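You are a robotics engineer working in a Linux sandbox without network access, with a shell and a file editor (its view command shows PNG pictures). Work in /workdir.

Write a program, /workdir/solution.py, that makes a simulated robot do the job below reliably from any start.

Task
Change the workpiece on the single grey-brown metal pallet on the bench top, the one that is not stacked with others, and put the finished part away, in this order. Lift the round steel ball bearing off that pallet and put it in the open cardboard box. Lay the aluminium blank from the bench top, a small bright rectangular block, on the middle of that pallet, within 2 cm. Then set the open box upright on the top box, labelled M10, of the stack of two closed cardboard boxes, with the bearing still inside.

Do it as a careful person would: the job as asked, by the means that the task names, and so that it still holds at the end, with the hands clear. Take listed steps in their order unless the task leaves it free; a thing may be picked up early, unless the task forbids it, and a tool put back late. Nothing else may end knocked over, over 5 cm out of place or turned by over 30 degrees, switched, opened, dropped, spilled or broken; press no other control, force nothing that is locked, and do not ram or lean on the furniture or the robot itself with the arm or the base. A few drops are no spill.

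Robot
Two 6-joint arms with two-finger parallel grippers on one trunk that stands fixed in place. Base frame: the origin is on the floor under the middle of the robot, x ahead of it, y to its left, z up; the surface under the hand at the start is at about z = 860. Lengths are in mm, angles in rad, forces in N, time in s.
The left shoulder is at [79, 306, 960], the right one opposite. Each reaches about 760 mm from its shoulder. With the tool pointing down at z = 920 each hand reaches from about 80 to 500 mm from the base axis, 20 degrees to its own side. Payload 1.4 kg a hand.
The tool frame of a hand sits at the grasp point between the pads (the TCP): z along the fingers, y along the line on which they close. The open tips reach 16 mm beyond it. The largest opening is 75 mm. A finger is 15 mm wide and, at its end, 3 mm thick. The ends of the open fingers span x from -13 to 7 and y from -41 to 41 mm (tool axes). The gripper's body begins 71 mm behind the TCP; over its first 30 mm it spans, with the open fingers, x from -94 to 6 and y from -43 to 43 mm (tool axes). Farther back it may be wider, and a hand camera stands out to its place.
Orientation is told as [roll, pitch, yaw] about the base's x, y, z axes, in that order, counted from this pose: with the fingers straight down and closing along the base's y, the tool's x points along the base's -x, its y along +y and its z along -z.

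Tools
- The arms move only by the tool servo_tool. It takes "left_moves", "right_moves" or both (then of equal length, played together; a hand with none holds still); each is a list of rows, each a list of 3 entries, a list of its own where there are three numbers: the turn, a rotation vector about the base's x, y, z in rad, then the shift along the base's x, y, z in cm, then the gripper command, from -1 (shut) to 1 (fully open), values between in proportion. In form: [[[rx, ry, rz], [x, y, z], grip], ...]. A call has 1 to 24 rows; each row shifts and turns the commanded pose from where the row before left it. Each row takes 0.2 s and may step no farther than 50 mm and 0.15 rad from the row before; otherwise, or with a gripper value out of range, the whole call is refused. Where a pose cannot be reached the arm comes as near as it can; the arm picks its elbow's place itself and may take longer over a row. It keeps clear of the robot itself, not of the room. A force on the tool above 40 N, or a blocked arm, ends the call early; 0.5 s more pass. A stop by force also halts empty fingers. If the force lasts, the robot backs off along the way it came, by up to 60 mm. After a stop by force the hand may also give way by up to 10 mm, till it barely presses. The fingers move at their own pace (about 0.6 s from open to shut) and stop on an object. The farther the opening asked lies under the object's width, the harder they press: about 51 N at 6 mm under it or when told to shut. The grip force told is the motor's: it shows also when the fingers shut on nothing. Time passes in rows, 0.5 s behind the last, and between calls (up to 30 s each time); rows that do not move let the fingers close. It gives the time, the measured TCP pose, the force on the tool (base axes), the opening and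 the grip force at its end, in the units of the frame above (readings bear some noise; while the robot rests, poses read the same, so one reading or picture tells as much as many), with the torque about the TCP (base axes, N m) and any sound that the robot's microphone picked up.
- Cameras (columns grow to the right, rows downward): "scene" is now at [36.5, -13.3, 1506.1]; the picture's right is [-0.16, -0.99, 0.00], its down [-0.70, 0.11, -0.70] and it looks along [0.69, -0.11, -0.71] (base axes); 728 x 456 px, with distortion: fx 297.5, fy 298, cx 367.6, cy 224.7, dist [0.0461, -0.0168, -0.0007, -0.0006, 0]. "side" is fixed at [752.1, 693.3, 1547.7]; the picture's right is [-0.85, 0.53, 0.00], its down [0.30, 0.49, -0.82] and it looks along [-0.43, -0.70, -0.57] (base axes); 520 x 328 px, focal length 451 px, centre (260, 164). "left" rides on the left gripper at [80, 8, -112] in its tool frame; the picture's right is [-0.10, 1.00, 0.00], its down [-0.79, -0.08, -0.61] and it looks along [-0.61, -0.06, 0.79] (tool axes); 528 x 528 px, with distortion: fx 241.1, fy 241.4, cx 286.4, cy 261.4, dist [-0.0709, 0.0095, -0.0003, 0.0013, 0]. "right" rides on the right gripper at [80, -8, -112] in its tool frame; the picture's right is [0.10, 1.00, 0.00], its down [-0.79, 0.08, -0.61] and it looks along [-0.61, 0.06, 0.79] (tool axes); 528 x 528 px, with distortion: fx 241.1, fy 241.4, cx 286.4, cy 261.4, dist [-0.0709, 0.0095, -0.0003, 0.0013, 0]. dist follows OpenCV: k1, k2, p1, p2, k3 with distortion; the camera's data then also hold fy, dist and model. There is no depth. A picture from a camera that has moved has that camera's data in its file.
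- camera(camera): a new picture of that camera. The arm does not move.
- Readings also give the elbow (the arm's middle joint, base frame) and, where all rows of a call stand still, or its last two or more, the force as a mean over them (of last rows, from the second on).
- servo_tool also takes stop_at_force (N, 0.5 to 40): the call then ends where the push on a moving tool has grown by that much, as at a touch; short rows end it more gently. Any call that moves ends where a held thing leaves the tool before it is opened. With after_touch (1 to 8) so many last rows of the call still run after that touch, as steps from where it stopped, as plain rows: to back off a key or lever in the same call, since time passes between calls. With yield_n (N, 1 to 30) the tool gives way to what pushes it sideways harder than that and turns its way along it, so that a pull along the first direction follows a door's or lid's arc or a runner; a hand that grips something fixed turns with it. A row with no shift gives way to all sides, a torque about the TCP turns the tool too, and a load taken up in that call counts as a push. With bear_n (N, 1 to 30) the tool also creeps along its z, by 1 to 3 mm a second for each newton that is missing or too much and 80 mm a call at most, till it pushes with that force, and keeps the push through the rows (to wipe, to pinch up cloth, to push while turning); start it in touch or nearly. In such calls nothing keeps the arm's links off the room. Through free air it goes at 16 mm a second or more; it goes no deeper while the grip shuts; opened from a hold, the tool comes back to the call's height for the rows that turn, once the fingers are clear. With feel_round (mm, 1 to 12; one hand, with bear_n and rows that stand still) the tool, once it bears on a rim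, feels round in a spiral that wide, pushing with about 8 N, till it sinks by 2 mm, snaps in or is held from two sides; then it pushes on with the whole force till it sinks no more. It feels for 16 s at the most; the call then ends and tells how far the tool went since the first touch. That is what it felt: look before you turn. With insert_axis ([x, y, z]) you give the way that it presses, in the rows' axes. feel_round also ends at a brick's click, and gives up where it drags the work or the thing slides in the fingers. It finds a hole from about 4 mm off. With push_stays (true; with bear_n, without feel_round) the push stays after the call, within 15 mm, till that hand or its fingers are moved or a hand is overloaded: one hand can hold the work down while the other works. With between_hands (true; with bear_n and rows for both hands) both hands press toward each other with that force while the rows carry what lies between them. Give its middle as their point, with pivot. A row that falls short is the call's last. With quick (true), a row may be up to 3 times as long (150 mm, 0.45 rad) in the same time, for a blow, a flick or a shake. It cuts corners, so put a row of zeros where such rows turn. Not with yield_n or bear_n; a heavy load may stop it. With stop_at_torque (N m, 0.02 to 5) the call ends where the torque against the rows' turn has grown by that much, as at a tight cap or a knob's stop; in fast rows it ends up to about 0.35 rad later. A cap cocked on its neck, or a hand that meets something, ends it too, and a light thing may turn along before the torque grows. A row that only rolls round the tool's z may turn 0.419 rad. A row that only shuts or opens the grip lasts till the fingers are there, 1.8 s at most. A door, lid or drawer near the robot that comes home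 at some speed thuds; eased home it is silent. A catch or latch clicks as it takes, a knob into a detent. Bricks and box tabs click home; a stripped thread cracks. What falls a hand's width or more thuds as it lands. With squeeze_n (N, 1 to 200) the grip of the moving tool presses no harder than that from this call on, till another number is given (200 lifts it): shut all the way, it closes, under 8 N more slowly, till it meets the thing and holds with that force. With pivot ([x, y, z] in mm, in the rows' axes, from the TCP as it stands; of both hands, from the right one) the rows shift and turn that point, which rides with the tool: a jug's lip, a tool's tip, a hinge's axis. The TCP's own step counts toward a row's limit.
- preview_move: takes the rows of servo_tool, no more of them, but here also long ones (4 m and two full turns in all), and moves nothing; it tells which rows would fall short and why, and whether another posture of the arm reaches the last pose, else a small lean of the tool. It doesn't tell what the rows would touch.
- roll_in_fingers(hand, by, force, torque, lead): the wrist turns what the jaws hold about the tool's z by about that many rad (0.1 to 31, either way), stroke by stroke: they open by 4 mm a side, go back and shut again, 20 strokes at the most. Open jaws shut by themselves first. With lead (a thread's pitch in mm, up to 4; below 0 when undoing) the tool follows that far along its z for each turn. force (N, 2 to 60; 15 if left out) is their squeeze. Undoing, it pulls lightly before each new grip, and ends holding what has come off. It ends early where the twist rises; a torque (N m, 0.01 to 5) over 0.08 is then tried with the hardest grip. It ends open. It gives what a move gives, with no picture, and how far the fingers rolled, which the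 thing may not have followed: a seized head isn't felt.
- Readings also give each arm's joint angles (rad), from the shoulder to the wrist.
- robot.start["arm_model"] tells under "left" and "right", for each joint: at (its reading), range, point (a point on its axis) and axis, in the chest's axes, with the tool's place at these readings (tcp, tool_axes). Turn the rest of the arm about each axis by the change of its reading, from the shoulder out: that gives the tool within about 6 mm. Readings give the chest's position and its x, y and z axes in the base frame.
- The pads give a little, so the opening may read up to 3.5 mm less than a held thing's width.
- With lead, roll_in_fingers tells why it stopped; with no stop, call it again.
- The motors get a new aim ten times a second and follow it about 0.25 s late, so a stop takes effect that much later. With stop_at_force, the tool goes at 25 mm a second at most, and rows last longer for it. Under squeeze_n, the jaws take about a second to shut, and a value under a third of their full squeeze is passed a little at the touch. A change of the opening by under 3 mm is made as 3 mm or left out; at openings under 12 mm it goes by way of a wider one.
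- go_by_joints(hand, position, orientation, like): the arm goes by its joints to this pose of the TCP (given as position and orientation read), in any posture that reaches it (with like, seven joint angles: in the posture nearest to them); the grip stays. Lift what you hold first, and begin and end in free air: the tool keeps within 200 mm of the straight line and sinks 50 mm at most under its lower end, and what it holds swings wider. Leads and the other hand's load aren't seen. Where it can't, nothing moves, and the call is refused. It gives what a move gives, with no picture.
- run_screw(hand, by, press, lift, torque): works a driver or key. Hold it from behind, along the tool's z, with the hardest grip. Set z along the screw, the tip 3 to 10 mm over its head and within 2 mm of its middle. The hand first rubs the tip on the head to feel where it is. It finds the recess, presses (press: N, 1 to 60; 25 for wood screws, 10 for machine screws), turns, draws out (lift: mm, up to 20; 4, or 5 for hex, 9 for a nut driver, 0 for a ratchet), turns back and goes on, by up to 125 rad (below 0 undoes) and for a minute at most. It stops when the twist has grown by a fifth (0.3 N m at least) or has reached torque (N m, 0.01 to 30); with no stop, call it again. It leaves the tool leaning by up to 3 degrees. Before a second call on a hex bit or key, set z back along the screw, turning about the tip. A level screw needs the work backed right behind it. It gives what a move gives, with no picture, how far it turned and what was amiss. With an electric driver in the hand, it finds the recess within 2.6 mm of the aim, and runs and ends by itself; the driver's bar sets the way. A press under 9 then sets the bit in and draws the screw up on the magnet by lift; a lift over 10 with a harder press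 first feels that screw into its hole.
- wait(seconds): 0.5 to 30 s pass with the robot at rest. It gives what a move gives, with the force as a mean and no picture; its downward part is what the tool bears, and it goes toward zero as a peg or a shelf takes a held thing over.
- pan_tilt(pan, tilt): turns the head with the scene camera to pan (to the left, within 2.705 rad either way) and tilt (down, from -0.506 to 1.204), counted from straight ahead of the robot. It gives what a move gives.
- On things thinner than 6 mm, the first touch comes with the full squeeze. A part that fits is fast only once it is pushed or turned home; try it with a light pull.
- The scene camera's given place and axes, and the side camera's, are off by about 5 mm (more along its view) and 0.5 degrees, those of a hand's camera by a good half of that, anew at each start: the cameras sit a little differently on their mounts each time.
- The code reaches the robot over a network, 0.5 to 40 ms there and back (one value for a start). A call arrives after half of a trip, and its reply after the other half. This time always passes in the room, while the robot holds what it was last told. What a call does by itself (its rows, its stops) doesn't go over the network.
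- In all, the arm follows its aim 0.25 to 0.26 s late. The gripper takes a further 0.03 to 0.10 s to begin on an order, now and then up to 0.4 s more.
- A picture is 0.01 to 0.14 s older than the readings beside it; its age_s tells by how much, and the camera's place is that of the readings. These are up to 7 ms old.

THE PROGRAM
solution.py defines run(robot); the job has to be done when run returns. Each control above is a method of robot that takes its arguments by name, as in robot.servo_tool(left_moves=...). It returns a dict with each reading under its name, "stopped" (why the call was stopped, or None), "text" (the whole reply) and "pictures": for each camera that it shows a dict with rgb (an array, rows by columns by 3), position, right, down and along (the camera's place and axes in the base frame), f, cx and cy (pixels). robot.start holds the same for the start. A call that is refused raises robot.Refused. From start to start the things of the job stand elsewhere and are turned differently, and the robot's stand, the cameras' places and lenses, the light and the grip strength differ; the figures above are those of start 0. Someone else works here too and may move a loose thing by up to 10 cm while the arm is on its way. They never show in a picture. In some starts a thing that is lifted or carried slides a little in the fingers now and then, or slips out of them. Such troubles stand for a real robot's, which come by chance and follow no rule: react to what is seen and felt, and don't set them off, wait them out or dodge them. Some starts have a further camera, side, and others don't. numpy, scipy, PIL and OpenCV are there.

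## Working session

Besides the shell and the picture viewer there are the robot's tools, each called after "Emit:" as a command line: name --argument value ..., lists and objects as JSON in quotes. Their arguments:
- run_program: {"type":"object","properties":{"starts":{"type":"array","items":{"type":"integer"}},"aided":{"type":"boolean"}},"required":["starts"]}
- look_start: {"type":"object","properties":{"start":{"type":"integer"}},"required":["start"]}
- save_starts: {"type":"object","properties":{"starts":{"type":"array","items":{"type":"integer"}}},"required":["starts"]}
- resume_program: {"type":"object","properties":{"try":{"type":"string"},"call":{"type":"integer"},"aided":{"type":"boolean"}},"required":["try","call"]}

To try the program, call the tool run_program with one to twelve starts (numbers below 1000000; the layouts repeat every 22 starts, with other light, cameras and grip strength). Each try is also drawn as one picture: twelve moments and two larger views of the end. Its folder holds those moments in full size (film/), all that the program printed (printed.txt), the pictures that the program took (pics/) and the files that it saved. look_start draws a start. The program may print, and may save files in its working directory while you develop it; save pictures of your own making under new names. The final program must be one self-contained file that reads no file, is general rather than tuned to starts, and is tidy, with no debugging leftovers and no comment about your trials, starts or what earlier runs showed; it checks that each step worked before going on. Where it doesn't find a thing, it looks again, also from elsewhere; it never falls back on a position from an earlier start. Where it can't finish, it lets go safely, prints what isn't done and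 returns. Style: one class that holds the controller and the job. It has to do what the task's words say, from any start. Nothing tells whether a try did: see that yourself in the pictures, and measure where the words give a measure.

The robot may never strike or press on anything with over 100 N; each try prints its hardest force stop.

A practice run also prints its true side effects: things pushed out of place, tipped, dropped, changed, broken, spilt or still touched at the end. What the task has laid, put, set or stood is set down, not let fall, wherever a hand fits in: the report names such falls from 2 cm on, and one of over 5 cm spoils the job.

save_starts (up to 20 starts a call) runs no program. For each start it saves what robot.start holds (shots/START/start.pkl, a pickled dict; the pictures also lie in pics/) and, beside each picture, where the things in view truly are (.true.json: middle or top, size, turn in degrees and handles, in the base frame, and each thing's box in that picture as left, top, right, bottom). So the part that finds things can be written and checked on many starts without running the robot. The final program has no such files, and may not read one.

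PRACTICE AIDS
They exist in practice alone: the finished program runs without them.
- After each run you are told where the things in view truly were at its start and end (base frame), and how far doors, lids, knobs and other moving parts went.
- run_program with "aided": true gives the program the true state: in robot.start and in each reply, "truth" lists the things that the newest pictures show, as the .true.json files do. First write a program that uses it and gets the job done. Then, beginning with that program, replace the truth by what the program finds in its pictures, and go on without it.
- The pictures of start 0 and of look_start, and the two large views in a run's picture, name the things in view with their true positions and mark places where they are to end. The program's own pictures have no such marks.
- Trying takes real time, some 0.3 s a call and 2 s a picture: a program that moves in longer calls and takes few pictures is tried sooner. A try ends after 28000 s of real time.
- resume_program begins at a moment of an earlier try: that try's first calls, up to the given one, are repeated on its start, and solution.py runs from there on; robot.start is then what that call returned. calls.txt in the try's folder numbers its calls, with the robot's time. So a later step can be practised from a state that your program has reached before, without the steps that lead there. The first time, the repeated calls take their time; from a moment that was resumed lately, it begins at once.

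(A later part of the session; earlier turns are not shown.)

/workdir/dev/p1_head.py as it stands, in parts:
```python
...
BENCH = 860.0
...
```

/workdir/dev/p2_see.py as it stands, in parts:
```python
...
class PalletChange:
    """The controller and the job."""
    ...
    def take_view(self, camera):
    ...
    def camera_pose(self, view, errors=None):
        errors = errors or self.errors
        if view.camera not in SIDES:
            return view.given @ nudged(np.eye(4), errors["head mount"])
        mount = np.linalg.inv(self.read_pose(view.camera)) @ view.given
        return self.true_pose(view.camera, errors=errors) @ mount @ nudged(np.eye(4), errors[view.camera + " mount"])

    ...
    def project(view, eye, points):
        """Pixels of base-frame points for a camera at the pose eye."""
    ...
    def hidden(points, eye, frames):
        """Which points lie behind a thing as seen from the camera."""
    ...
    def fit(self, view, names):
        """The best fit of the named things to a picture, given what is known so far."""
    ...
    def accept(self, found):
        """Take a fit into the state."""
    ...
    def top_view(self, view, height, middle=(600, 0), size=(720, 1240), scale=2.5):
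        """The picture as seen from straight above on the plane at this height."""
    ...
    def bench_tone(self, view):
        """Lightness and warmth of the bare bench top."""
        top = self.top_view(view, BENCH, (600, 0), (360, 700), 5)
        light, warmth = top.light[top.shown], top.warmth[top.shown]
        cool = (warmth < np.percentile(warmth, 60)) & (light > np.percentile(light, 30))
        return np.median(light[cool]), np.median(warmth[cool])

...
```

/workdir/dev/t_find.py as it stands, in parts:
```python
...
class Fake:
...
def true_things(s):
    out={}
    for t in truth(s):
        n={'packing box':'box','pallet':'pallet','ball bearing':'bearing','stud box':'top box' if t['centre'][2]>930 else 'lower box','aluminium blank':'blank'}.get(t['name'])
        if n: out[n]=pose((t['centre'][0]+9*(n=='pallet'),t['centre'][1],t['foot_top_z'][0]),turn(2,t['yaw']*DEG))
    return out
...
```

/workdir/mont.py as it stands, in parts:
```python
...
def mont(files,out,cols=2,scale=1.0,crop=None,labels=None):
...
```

```bash
cd /workdir; cat dev/p3_plan.py
```

```text
    # ------------------------------------------------------------------ planning

    def joint_margin(self, hand, tools):
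        joints = inverse(hand, tools) - self.errors[hand + " joints"]
        return np.minimum(joints - JOINT_LOW, JOINT_HIGH - joints).min(-1)

    def clearance(self, hand, tools, opening, things, floor=None):
        """The least distance of hand and arm from the things; the fingers may come down on floor."""
        points = outward(tools, hand_points(opening))
        if floor is not None:
            points[..., 2] = np.maximum(points[..., 2], floor + 18)
        middles, radii = self.arm_balls(hand, tools)
        points = np.concatenate([points, middles], -2)
        nearest = points[..., 2] - BENCH
        for name, frame in things.items():
            nearest = np.minimum(nearest, distance_to(name, frame, points))
        return (nearest - np.r_[np.zeros(points.shape[-2] - len(radii)), radii]).min(-1)

    def easiest(self, hand, options, cost, opening, things, floor=None):
        """Of options, each a run of tool poses, the best one's number and its ease (1 is ample, 0 none)."""
        ease = np.minimum(self.joint_margin(hand, options).min(1) / 0.18, 1)
        order = np.argsort(cost - ease)
        order = order[ease[order] > 0]
        best, best_ease, best_worth = None, -1.0, -np.inf
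        for first in range(0, min(len(order), 240), 16):
            batch = order[first:first + 16]
            if ease[batch[0]] - cost[batch[0]] <= best_worth:
                break
            room = self.clearance(hand, options[batch], opening, things, floor).min(1)
            for number, value in zip(batch, np.minimum(ease[batch], (room - 3) / 14)):
                if value > 0 and value - cost[number] > best_worth:
                    best, best_ease, best_worth = number, value, value - cost[number]
        return best, best_ease

    @staticmethod
    def without(things, *names):
        return {name: frame for name, frame in things.items() if name not in names}

    def plan_pick(self, hand, name, things, tilt_wanted):
        """How to take the bearing or the blank with the fingertips: a pose above it and one at it."""
        thing = things[name]
        headings = np.arange(0, 360, 10) * DEG if name == "bearing" else yaw_of(thing) + np.arange(4) * np.pi / 2
        heading, tilt, lean = combinations(headings, np.arange(0, 46, 4) * DEG, np.array([0, 8, 16]) * DEG)
        axes = tool_axes(heading, tilt)
        place = thing[:3, 3] - axes @ PINCH
        place[:, 2] = thing[2, 3] + TIP_GAP[name] - (axes @ TIP)[:, 2]
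        at = pose(place, axes)
        above = backed_off(at, 70.0, 15.0, lean)
        lengthwise = (name == "blank") & (np.abs(np.sin(heading - yaw_of(thing))) > 0.5)
        cost = (0.9 * np.abs(tilt - tilt_wanted) + 0.3 * lean + 0.45 * lengthwise
                + 0.08 * np.abs(inverse(hand, at)[:, 5]))
        best = SimpleNamespace(ease=-1.0, worth=-np.inf)
        for wide in set(lengthwise):
            chosen = np.flatnonzero(lengthwise == wide)
            width = SIZES[name][0 if wide else 1]
            opening = min(width + 24, FULL_OPENING)
            options = np.stack([above, backed_off(at, 35.0, 7.0, lean / 2), at], 1)[chosen]
            number, ease = self.easiest(hand, options, cost[chosen], opening, self.without(things, name), thing[2, 3])
            if number is not None and ease - cost[chosen[number]] > best.worth:
                k = chosen[number]
                best = SimpleNamespace(above=above[k], at=at[k], width=width, opening=opening, tilt=tilt[k],
                                       ease=ease, worth=ease - cost[k])
        return best

    def plan_lay(self, hand, name, things, spots, spot_cost, rise, grip=None):
        """How to lay a small thing on one of the spots; grip is its pose in the tool, if held already."""
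        tilts = np.arange(0, 42, 4) * DEG
        if grip is not None:
            level = np.arctan2(-grip[0, 2], -grip[2, 2])
            tilts = level + np.arange(-24, 25, 4) * DEG
            tilts = tilts[tilts > -10 * DEG]
        toward = spots[0] - arm_base(hand)
        headings = np.arctan2(toward[1], toward[0]) + np.arange(-96, 97, 8) * DEG
        spot, heading, tilt, lean = combinations(np.arange(len(spots)), headings, tilts, np.array([0, 8, 16]) * DEG)
        axes = tool_axes(heading, tilt)
        middle, lowest = PINCH, TIP[None]
        if grip is not None:
            middle = outward(grip, [(0, 0, SIZES[name][2] / 2)])[0]
            lowest = np.r_[lowest, outward(grip, BODIES[name])]
        place = spots[spot] - axes @ middle
        place[:, 2] = spots[spot, 2] - (axes @ lowest.T)[:, 2].min(1)
        at = pose(place, axes)
        above = backed_off(at, rise, 0.0, lean)
        cost = spot_cost[spot] + 0.3 * lean + 0.08 * np.abs(inverse(hand, at)[:, 5])
        cost += 0.4 * np.abs(tilt - 22 * DEG) if grip is None else 1.5 * np.abs(tilt - level)
        options = np.stack([above, backed_off(at, rise / 2, 0.0, lean / 2), at], 1)
        k, ease = self.easiest(hand, options, cost, SIZES[name][1] + 10, self.without(things, name), spots[0, 2])
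        if k is None:
            return SimpleNamespace(ease=-1.0)
        return SimpleNamespace(above=above[k], at=at[k], tilt=tilt[k], ease=ease)

    def plan_into_box(self, hand, things, grip=None):
        x, y = combinations(np.arange(-36, 37, 12), np.arange(-24, 25, 12))
        spots = outward(things["box"], np.c_[x, y, np.full(len(x), WALL)])
        return self.plan_lay(hand, "bearing", things, spots, np.hypot(x, y) / 200, SIZES["box"][2] + 18.0, grip)

    def plan_onto_pallet(self, hand, things, grip=None):
        spots = outward(things["pallet"], [(0, 0, SIZES["pallet"][2])])
        return self.plan_lay(hand, "blank", self.without(things, "bearing"), spots, np.zeros(1), 35.0, grip)

    def plan_bearing(self, things):
        """The way the right hand takes the bearing into the box."""
        drop = self.plan_into_box("right", things)
        if drop.ease <= 0:
            return drop
        pick = self.plan_pick("right", "bearing", things, drop.tilt)
        pick.ease = min(pick.ease, drop.ease)
        return pick

    def plan_blank(self, things):
        """The way the right hand takes the blank onto the pallet."""
        lay = self.plan_onto_pallet("right", things)
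        return self.plan_pick("right", "blank", self.without(things, "bearing"), lay.tilt) if lay.ease > 0 else lay

    @staticmethod
    def wall_grips(offsets):
        """Tool poses in the box's frame that pinch a wall, leaning along it, and how awkward each is."""
        length, width, height = SIZES["box"]
        quarter, side, offset, tilt = combinations(np.arange(4), (-1, 1), offsets, np.arange(16, 61, 4) * DEG)
        across = np.where(quarter % 2, length, width) / 2 - WALL / 2
        along = np.where(quarter % 2, width, length) / 2
        place = np.c_[offset * along, side * across, np.full(len(tilt), height - GRIP_DEPTH)]
        grips = pose(np.einsum("nij,nj->ni", turn(2, quarter * np.pi / 2), place), tool_axes(quarter * np.pi / 2, tilt))
        return grips, 0.12 * (quarter % 2) + 0.9 * np.abs(offset) + 0.5 * np.maximum(tilt - 36 * DEG, 0)

    def plan_box(self, hand, things, goals, goal_cost, offsets=(0.0,), grips=None):
        """How to take the box by a wall and set it at one of the goals."""
        grips, grip_cost = self.wall_grips(offsets) if grips is None else (grips, np.zeros(len(grips)))
        at = things["box"] @ grips
        picks = np.stack([backed_off(at, 62.0, 35.0), backed_off(at, 30.0, 15.0), raised(at, 15.0), at], 1)
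        ease = np.minimum(self.joint_margin(hand, picks).min(1) / 0.18, 1)
        usable = np.flatnonzero(ease > 0)
        if len(usable):
            room = self.clearance(hand, picks[usable], WALL_OPENING, self.without(things, "bearing")).min(1)
            ease[usable] = np.minimum(ease[usable], (room - 3) / 14)
        best = SimpleNamespace(ease=-1.0, worth=-np.inf)
        for k in np.argsort(grip_cost - ease):
            if ease[k] <= 0 or ease[k] - grip_cost[k] <= best.worth:
                continue
            goal, set_ease = self.plan_set(hand, things, goals, goal_cost, grips[k])
            both = min(ease[k], set_ease)
            if goal is not None and both - grip_cost[k] - goal_cost[goal] > best.worth:
                best = SimpleNamespace(hand=hand, grip=grips[k], goal=goals[goal], ease=both,
                                       worth=both - grip_cost[k] - goal_cost[goal])
        return best

    def plan_set(self, hand, things, goals, goal_cost, grip):
        """At which of the goals the box, held so, is set down and left most easily."""
        at = goals @ grip
        over = raised(at, CARRY_GAP if goals[0, 2, 3] > BENCH + 20 else 15.0)
        options = np.stack([backed_off(at, 50.0, 45.0), over, at], 1)
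        return self.easiest(hand, options, goal_cost, WALL_OPENING, self.without(things, "box", "bearing"))

    @staticmethod
    def stack_goals(things):
        """Poses of the box on the top box; square on it is best."""
        angle = np.arange(0, 360, 7.5) * DEG
        goals = things["top box"] @ pose((0, 0, SIZES["top box"][2]), turn(2, angle))
        return goals, 0.25 * np.abs(np.sin(angle))

    def plan_stacking(self, things):
        return self.plan_box("left", things, *self.stack_goals(things))

    def free_places(self, things):
        """Poses of the box on bare bench top, well off the other things."""
        x, y, angle = combinations(np.arange(400, 701, 15), np.arange(-150, 201, 15), np.arange(0, 180, 15) * DEG)
        places = pose(np.c_[x, y, np.full(len(x), BENCH)], turn(2, angle))
        x, y = combinations(np.linspace(-0.5, 0.5, 11), np.linspace(-0.5, 0.5, 9))
        foot = outward(places, np.c_[x * SIZES["box"][0], y * SIZES["box"][1], np.full(len(x), 8.0)])
        free = self.bench_margin(foot).min(1) > 12
        for name, frame in self.without(things, "box").items():
            if name != "bearing" or self.support_of("bearing") == "bench":
                level = foot[free] * (1, 1, 0) + (0, 0, frame[2, 3] + 5)
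                free[free] = distance_to(name, frame, level).min(1) > 22
        return places[free]

    def plan_shift(self, things, ease_of, at_least):
        """How to move the box to a place on the bench where ease_of(things) is better than at_least."""
        places = self.free_places(things)
        if not len(places):
            return None
        right, left = (places[:, :2, 3] - arm_base(hand)[:2] for hand in ("right", "left"))
        askew = np.abs(np.sin(yaw_of(places) - np.arctan2(left[:, 1], left[:, 0])))
        guess = (np.maximum(np.linalg.norm(right, axis=1) - 555, 0) / 60 + np.maximum(np.linalg.norm(left, axis=1) - 600, 0) / 80
                 + 0.35 * askew + np.linalg.norm(places[:, :3, 3] - things["box"][:3, 3], axis=1) / 600)
        best, best_worth = None, at_least
        for _ in range(24):
            k = guess.argmin()
            near = np.linalg.norm(places[:, :3, 3] - places[k, :3, 3], axis=1) < 25
            guess[near] += 0.25 * np.cos(yaw_of(places[near]) - yaw_of(places[k])) ** 2
            guess[k] = np.inf
            there = ease_of({**things, "box": places[k]})
            if there <= best_worth:
                continue
            goals = places[k] @ pose((0, 0, 0), turn(2, [0, np.pi]))
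            swing = 0.1 * (1 - np.cos(yaw_of(goals) - yaw_of(things["box"])))
            for hand in SIDES:
                plan = self.plan_box(hand, things, goals, swing, offsets=(0.0, -0.3, -0.6))
                worth = min(there, plan.worth + 0.4)
                if plan.ease > 0.15 and worth > best_worth and self.carry_way(hand, things, plan.grip, plan.goal):
                    best, best_worth = plan, worth
            if best_worth > 0.92:
                break
        return best

    def carry_way(self, hand, things, grip, goal):
        """Tool poses that take the box, upright, from where it is to just over the goal; None if there are none."""
        start, others = things["box"], self.without(things, "box", "bearing")
        if self.support_of("bearing") not in ("box", None):
            others["bearing"] = things["bearing"]
        up = goal[2, 3] > BENCH + 20
        inward_way = unit((arm_base(hand) - start[:3, 3]) * (1, 1, 0))
        aside = np.cross(inward_way, (0, 0, 1))
        best, best_worth = None, 0.1
        for gap in (CARRY_GAP,) if up else (12.0, 50.0):
            end = raised(goal, gap)
            first = raised(start, max(BENCH + min(gap, 20.0) - start[2, 3], 0))
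            for share, nearer, across in zip(*combinations((0, 0.25, 0.5), (0, 50, 100, 150), (0, -50, 50))):
                via = line(first, end, 5)[int(4 * share)]
                via[:3, 3] += nearer * inward_way + across * aside
                via[2, 3] = end[2, 3]
                cost = gap / 200 + (nearer + abs(across)) / 1000
                if 1 - cost <= best_worth:
                    continue
                boxes = np.r_[line(first, via, 8), line(via, end, 8)]
                ease = min(self.joint_margin(hand, boxes @ grip).min() / 0.12, 1)
                if ease - cost <= best_worth:
                    continue
                points = outward(boxes, BODIES["box"])
                rooms = np.min([distance_to(name, frame, points).min(1) for name, frame in others.items()], 0)
                rooms = np.minimum(rooms, self.clearance(hand, boxes @ grip, WALL, others))
                ease = min(ease, (rooms.min() - 3) / max(min(rooms[0], rooms[-1], 28) - 3, 3))
                if rooms.min() > 3 and ease - cost > best_worth:
                    best, best_worth = [first @ grip, via @ grip, end @ grip], ease - cost
        return best

    def route(self, hand, goal):
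        """Tool poses along a way by the joints to the goal that keeps off the things."""
        start = self.true_pose(hand)
        a, b = inverse(hand, start), inverse(hand, goal)
        held = self.held[hand]
        things = self.without(self.things, held.name if held else None)
        lifted = [backed_off(line(start, goal, 5)[k], up, back, lean * DEG)
                  for up in (25.0, 60.0, 110.0, 170.0) for k in (0, 1, 2, 3, 4)
                  for back, lean in ((0.0, 0), (30.0, 10), (80.0, 20))]
        vias = np.r_[[(a + b) / 2], inverse(hand, np.array(lifted))[self.joint_margin(hand, np.array(lifted)) > 0.03]]
        share = np.linspace(0, 1, 12)[:, None]
        ways = forward(hand, np.concatenate([a + share * (vias - a)[:, None],
                                             vias[:, None] + share[1:] * (b - vias)[:, None]], 1))[3]
        lengths = np.linalg.norm(np.diff(ways[..., :3, 3], axis=1), axis=2).sum(1)
        best, best_lack = None, np.inf
        for way in ways[np.argsort(lengths)]:
            rooms = self.clearance(hand, way, self.opening[hand], things)
            if held:
                points = outward(way @ held.grip, BODIES[held.name])
                for name, frame in things.items():
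                    rooms = np.minimum(rooms, distance_to(name, frame, points).min(1))
            from_ends = np.linalg.norm(way[:, None, :3, 3] - way[[0, -1], :3, 3], axis=2)
            lack = (np.minimum((rooms[[0, -1]] + 0.15 * from_ends).min(1), 22 if held else 40) - rooms).max()
            if not held:
                lowest = np.minimum((way[[0, -1], 2, 3] + 0.3 * from_ends).min(1), BENCH + 130)
                lack = max(lack, (lowest - way[:, 2, 3]).max() - 10)
            if lack < best_lack:
                best, best_lack = way, lack
            if lack < 3:
                break
        return list(best[1:-1]) + [goal]
```

```bash
cd /workdir; cat dev/base.py dev/ex3.py dev/t_find.py dev/t_hand.py dev/t_plan.py lib0.py mont.py; ls runs; ls runs/006_start1 runs/006_start1/pics | head -40
```

```text
import numpy as np, cv2, pickle, time
from scipy.spatial.transform import Rotation as Rot
np.set_printoptions(precision=2,suppress=True,linewidth=170)
R0=np.diag([-1.,1,-1])
def rx(a): c,s=np.cos(a),np.sin(a); return np.array([[1,0,0],[0,c,-s],[0,s,c]])
def ry(a): c,s=np.cos(a),np.sin(a); return np.array([[c,0,s],[0,1,0],[-s,0,c]])
def rz(a): c,s=np.cos(a),np.sin(a); return np.array([[c,-s,0],[s,c,0],[0,0,1]])
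def tool(head,tilt=0.,side=0.): return rz(np.radians(head))@rx(np.radians(side))@ry(-np.radians(tilt))@R0
def ik(hand,p,R):
    W=np.asarray(p,float)+R@np.array([-44,0,-166.3])-np.array([60,300 if hand=='left' else -300,960])
    a=np.arctan2(W[1],W[0]); M=rz(-a)@R@R0
    b=np.arcsin(np.clip(-M[1,2],-1,1)); t=np.arctan2(M[0,2],M[2,2]); c=np.arctan2(M[1,0],M[1,1])
    r=np.hypot(W[0],W[1])-20+74*np.sin(t); z=W[2]+74*np.cos(t)
    d=np.hypot(r,z); L1,L2=264,252.24
    g=np.arccos(np.clip((d*d-L1*L1-L2*L2)/(2*L1*L2),-1,1))
    s=np.arctan2(r,z)-np.arctan2(L2*np.sin(g),L1+L2*np.cos(g)); e=g+0.2402
    return np.array([a,s,e,np.pi+t-s-e,b,c]),d
class Dev:
    def __init__(s,robot):
        s.r=robot; s.last=robot.start; s.grip={'left':1.,'right':1.}; s.log=[]; s.n=0
    def pose(s,h,rep=None):
        rep=rep or s.last
        return np.array(rep[h+'_position'],float),Rot.from_euler('xyz',rep[h+'_orientation']).as_matrix()@R0
    def keep(s,rep,tag=''):
        s.last={**s.last,**rep}; s.log.append((tag,{**s.last,'pictures':rep.get('pictures',{})})); return rep
    def rows(s,h,dp,dr,step=30,rstep=0.12,n=None):
        n=n or int(max(1,np.ceil(np.linalg.norm(dp)/step),np.ceil(np.linalg.norm(dr)/rstep)))
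        return [[list(map(float,np.asarray(dr)/n)),list(map(float,np.asarray(dp)/n/10)),s.grip[h]] for _ in range(n)]
    def err(s,h,p,R):
        p0,Ra=s.pose(h); return np.asarray(p,float)-p0,Rot.from_matrix(R@Ra.T).as_rotvec()
    def go(s,h,p,R,step=30,its=1,**k):
        for it in range(its):
            dp,dr=s.err(h,p,R); rows=s.rows(h,dp,dr,step)
            for i in range(0,len(rows),24):
                rep=s.keep(s.r.servo_tool(**{h+'_moves':rows[i:i+24]},**k),'go')
            dp,dr=s.err(h,p,R)
            if 0: print('go',h,np.asarray(p,float),'err',dp,np.degrees(dr),'F',rep[h+'_ft_force'],'t',rep['clock'],rep['stopped'],'d',round(ik(h,p,R)[1]))
        return rep
    def pic(s,c,tag=''):
        rep=s.keep(s.r.camera(camera=c),'pic '+c+' '+tag); return rep
    def setgrip(s,h,g,**k):
        s.grip[h]=g; rep=s.keep(s.r.servo_tool(**{h+'_moves':[[[0,0,0],[0,0,0],g]]},**k),'grip')
        print('grip',h,g,rep[h+'_gripper_width'],rep[h+'_grip_force'],rep['clock']); return rep
    def save(s): pickle.dump(s.log,open('log.pkl','wb'))
def fk(hand,q):
    a,s,e,p,b,c=q; A=rz(a); o=np.array([60,300 if hand=='left' else -300,960.])
    sh=o+A@[20,0,0]; el=sh+A@ry(s)@[0,0,264]; wr=el+A@ry(s+e-np.pi/2)@[245,0,60]
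    M=A@ry(s+e+p-np.pi); W=wr+M@[0,0,-74]; R=M@rx(b)@rz(c)@R0
    return W+R@[44,0,166.3],R
def run(robot):
    d=Dev(robot)
    try:
        for h,s in(('right',-1),('left',1)):
            p,R=d.pose(h)
            if p[2]<1000: d.go(h,[p[0],p[1],1000],R,step=45)
            d.go(h,[210,s*490,1080],tool(s*50,20),step=45)
        d.keep(robot.pan_tilt(pan=0,tilt=0.9)); T={}
        for t in d.pic('scene')['truth']:
            if t['name'] in('pallet','stud box','packing box','aluminium blank','ball bearing'): T[t['name']]=np.array(t['centre'])
        def view(h,c,back,z,tilt):
            o=np.array([60,300 if h=='left' else -300]); v=c[:2]-o; r=np.linalg.norm(v); hd=np.degrees(np.arctan2(v[1],v[0]))
            while True:
                p=np.r_[o+v*(r-back)/r,z]; R=tool(hd,tilt)
                if ik(h,p,R)[1]<500: break
                back+=10
            d.go(h,p,R,step=45); d.pic(h)
        view('right',T['ball bearing'],40,1000,22)
        view('right',T['aluminium blank'],30,1020,18)
        d.go('right',[210,-490,1080],tool(-50,20),step=45)
        d.go('left',[330,300,1130],tool(0,35),step=45)
        view('left',T['packing box'],100,1100,35)
    finally:
        d.save()
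import sys,glob,pickle,time
src=''.join(open(f).read() for f in('p1_head.py','p2_see.py')); exec(compile(src,'src','exec'))
sys.path.insert(0,'..'); from lib0 import truth,start
np.set_printoptions(precision=2,suppress=True,linewidth=170)
class Fake:
    def __init__(s,st): s.start=st; s.rep=st
    def camera(s,camera): return s.rep
def true_things(s):
    out={}
    for t in truth(s):
        n={'packing box':'box','pallet':'pallet','ball bearing':'bearing','stud box':'top box' if t['centre'][2]>930 else 'lower box','aluminium blank':'blank'}.get(t['name'])
        if n: out[n]=pose((t['centre'][0]+9*(n=='pallet'),t['centre'][1],t['foot_top_z'][0]),turn(2,t['yaw']*DEG))
    return out
if __name__=='__main__':
  for run in sorted(glob.glob('../runs/006*')):
    s=int(run.split('start')[1]); L=[r for t,r in pickle.load(open(run+'/log.pkl','rb')) if t.startswith('pic')]; T=true_things(s)
    rob=Fake(L[0]); J=PalletChange(rob); v=J.take_view('scene'); print(s,'grain %.3f'%v.grain,np.array(J.bench_tone(v)))
    for n in('box','top box','pallet','blank','bearing'):
        t=time.time(); C=J.candidates(v,n,T[n][2,3]); out=''
        for sc,F in C:
            J.things={}; J.suppose(n,F); f=J.fit(v,[n]); e=np.linalg.norm(F[:2,3]-T[n][:2,3])
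            out+=' | %.2f %.2f %4d'%(sc,f.share[n] if f else 0,e)
        print('   %-8s'%n,out,'%.1fs'%(time.time()-t))
from t_find import *
import t_find
from mont import mont
def overlay(J,v,names=None):
    im=v.rgb[...,::-1].copy(); eye=J.camera_pose(v); fr=dict(J.things); names=list(names or J.things)
    if v.camera in SIDES: fr['fingers']=J.true_pose(v.camera); names=['fingers']+names
    S,o=J.visible_edges(v,eye,fr,names)
    if len(S):
        m=J.match_edges(v,eye,S,3)
        for u,d,c in zip(J.project(v,eye,S[:,0]),m.miss,m.clarity): cv2.circle(im,tuple((u*8).astype(int)),7,(0,255,0) if abs(d)<1.5 and c>0 else (0,0,255),-1,cv2.LINE_AA,3)
    cs,_=cv2.findContours(v.covered.astype(np.uint8),cv2.RETR_LIST,cv2.CHAIN_APPROX_NONE); cv2.drawContours(im,cs,-1,(255,200,0),1)
    return im
if __name__=='__main__':
  ims=[]; FM=[]; M={'left':[],'right':[]}
  for run in sorted(glob.glob('../runs/006*')):
    s=int(run.split('start')[1]); L=[(t.split()[1],r) for t,r in pickle.load(open(run+'/log.pkl','rb')) if t.startswith('pic')]; T=true_things(s)
    rob=Fake(L[0][1]); J=PalletChange(rob); v=J.take_view('scene')
    for n in('box','top box','pallet','blank','bearing'): J.suppose(n,J.candidates(v,n,T[n][2,3],1)[0][1])
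    J.suppose('lower box',raised(J.things['top box'],-70)@pose((0,0,0),turn(2,np.pi/2)))
    f=J.fit(v,list(J.things)); J.accept(f); err=lambda:' '.join('%s %.0f,%.0f'%(n[:3],*(J.things[n]-T[n])[:2,3]) for n in J.things)
    print(s,err(),J.errors['head mount'][:3])
    for h,r in L[1:]:
        rob.rep=r; J.readings=r; J.loosen(h+' drift',(2,2,2,.4*DEG,.4*DEG,.4*DEG)); t=time.time(); v=J.take_view(h); f=J.fit(v,list(J.things)); J.accept(f); v.covered=J.robot_mask(v)
        print('   ',h,' '.join('%s %.2f/%d'%(n[:3],f.share[n],f.length[n]) for n in f.share if f.length[n]),'mount',J.errors[h+' mount'][:3].round(1),'%.1fs'%(time.time()-t))
        ims.append(overlay(J,v)[:400])
        eye=J.camera_pose(v); S=finger_edges(r[h+'_gripper_width'])@J.true_pose(h)[:3,:3].T; S[:,0]+=J.true_pose(h)[:3,3]; m=J.match_edges(v,eye,S,4); FM.append(np.where(m.clarity>.3,m.miss*np.sign((m.pull*S[:,2]).sum(1))/np.linalg.norm(m.pull,axis=1),np.nan))
    for h in M: M[h].append(J.errors[h+' mount'][:3])
    print('   ',err())
  mont(ims[:12],'../v/a.png',4,.75)
  for h in M: print(h,np.mean(M[h],0),np.std(M[h],0))
  E=finger_edges(75); md=np.nanmedian(FM,0); n=len(E)//2
  print(np.c_[E[:n,0],md[:n],md[n:]][::2].round(1))
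import sys,time
src=''.join(open(f).read() for f in('p1_head.py','p2_see.py','p3_plan.py')); exec(compile(src,'src','exec'))
sys.path.insert(0,'..'); from lib0 import truth,start
np.set_printoptions(precision=0,suppress=True,linewidth=170)
exec(open('t_find.py').read().split("class Fake")[1].join(["class Fake",""]).split("if __name__")[0])
for s in range(22):
    J=PalletChange(Fake(start(s))); T=true_things(s); J.things=T; edge=T['pallet'][0,3]-165
    J.bench_margin=lambda p:p[...,0]-edge; J.support_of=lambda n:'pallet'
    t=time.time()
    def ease_of(th):
        e=J.plan_bearing(th).ease
        if e>0: e=min(e,J.plan_blank(th).ease)
        if e>0: e=min(e,J.plan_stacking(th).ease)
        return e
    a,b,c=J.plan_bearing(T),J.plan_blank(T),J.plan_stacking(T); e=min(a.ease,b.ease,c.ease)
    out='%2d %.2f %.2f %.2f'%(s,a.ease,b.ease,c.ease)
    if e<.7:
        p=J.plan_shift(T,ease_of,max(e+.15,.1))
        if p:
            out+=' -> %s %s %d (was %s %d) ease %.2f tilt %d off %s'%(p.hand,p.goal[:2,3],yaw_of(p.goal)/DEG,T['box'][:2,3],yaw_of(T['box'])/DEG,p.ease,tilt_of(p.grip)/DEG,p.grip[:2,3]); T['box']=p.goal
            a,b,c=J.plan_bearing(T),J.plan_blank(T),J.plan_stacking(T); out+=' now %.2f %.2f %.2f'%(a.ease,b.ease,c.ease)
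        else: out+=' no shift'
    if min(a.ease,b.ease,c.ease)>0:
        T2={**T,'blank':raised(T['pallet'],32)}; J.support_of=lambda n:'box'
        out+=' | bear %d blank %d w%d box %d %s yaw %d way %s'%(a.tilt/DEG,b.tilt/DEG,b.width,tilt_of(c.grip)/DEG,c.grip[:2,3],yaw_of(c.goal)/DEG,J.carry_way('left',T2,c.grip,c.goal) is not None)
    print(out,'%.1fs'%(time.time()-t))
import json,glob,pickle,numpy as np
def truth(s):
    d={}
    for f in glob.glob(f'/workdir/shots/{s}/pics/*.true.json'):
        for t in json.load(open(f))['things']:
            d[(t['name'],tuple(t['centre']))]=t
    return list(d.values())
def start(s): return pickle.load(open(f'/workdir/shots/{s}/start.pkl','rb'))
import sys,cv2,numpy as np
def mont(files,out,cols=2,scale=1.0,crop=None,labels=None):
    ims=[]
    for i,f in enumerate(files):
        im=cv2.imread(f) if isinstance(f,str) else f
        if crop: im=im[crop[1]:crop[3],crop[0]:crop[2]]
        im=cv2.resize(im,None,fx=scale,fy=scale,interpolation=cv2.INTER_CUBIC if scale>1 else cv2.INTER_AREA)
        lab=labels[i] if labels else (f[-28:] if isinstance(f,str) else str(i))
        cv2.putText(im,lab,(4,14),0,0.45,(0,255,255),1,cv2.LINE_AA)
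        ims.append(im)
    h=max(i.shape[0] for i in ims);w=max(i.shape[1] for i in ims)
    rows=(len(ims)+cols-1)//cols
    M=np.zeros((rows*h,cols*w,3),np.uint8)
    for k,i in enumerate(ims): M[k//cols*h:k//cols*h+i.shape[0],k%cols*w:k%cols*w+i.shape[1]]=i
    cv2.imwrite(out,M)
if __name__=='__main__':
    mont(sys.argv[4:],sys.argv[1],int(sys.argv[2]),float(sys.argv[3]))
003_start0
004_start0
005_start0
006_start1
006_start12
006_start13
006_start15
006_start19
006_start2
006_start21
006_start4
006_start5
006_start9
runs/006_start1:
calls.txt
film
film.png
log.pkl
pics
printed.txt
solution.py

runs/006_start1/pics:
000_left.json
000_left.png
000_right.json
000_right.png
000_scene.json
000_scene.png
000_side.json
000_side.png
007_scene.json
007_scene.png
009_right.json
009_right.png
011_right.json
011_right.png
016_left.json
016_left.png
```

View /workdir/start0/pics/000_scene.png

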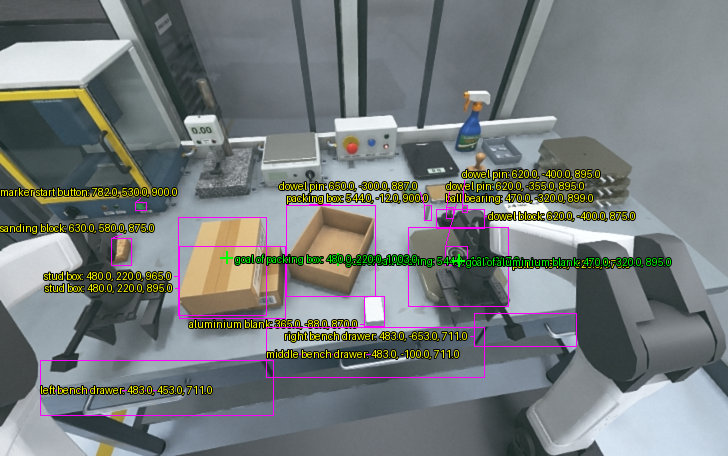

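View /workdir/start0/pics/000_side.png

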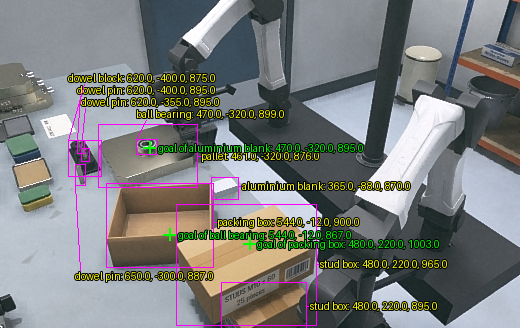

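```bash
cd /workdir/dev; cat > t_chart.py <<'EOF'
from t_find import *
from mont import mont
ims=[]
for run in sorted(glob.glob('../runs/006*'))[:10]:
    s=int(run.split('start')[1]); L=[r for t,r in pickle.load(open(run+'/log.pkl','rb')) if t.startswith('pic')]; T=true_things(s)
    rob=Fake(L[0]); J=PalletChange(rob); v=J.take_view('scene'); J.things=T; J.accept(J.fit(v,list(T)))
    top=J.top_view(v,BENCH,scale=4.0); light,warm=J.bench_tone(v)
    eye=J.camera_pose(v); known=J.hidden(top.points.reshape(-1,3)+(0,0,1),eye,J.things).reshape(top.light.shape)
    known=cv2.dilate(known.astype(np.uint8),np.ones((7,7),np.uint8))>0
    g=np.hypot(cv2.Sobel(top.light,cv2.CV_32F,1,0),cv2.Sobel(top.light,cv2.CV_32F,0,1))/8/4
    odd=(g>0.012)|(np.abs(top.warmth-warm)>0.3)
    grid=J.project(v,eye,top.points).astype(np.float32); im=cv2.remap(v.rgb,grid,None,cv2.INTER_LINEAR)[...,::-1].copy()
    im[odd&~known]=(im[odd&~known]*.5+(0,0,127)).astype(np.uint8); im[known]=(im[known]*.7+(60,0,0)).astype(np.uint8)
    ims.append(im[::-1,::-1].copy())
mont(ims,'../v/a.png',3,1.4)
EOF
python t_chart.py
```

```text
(no output)
```

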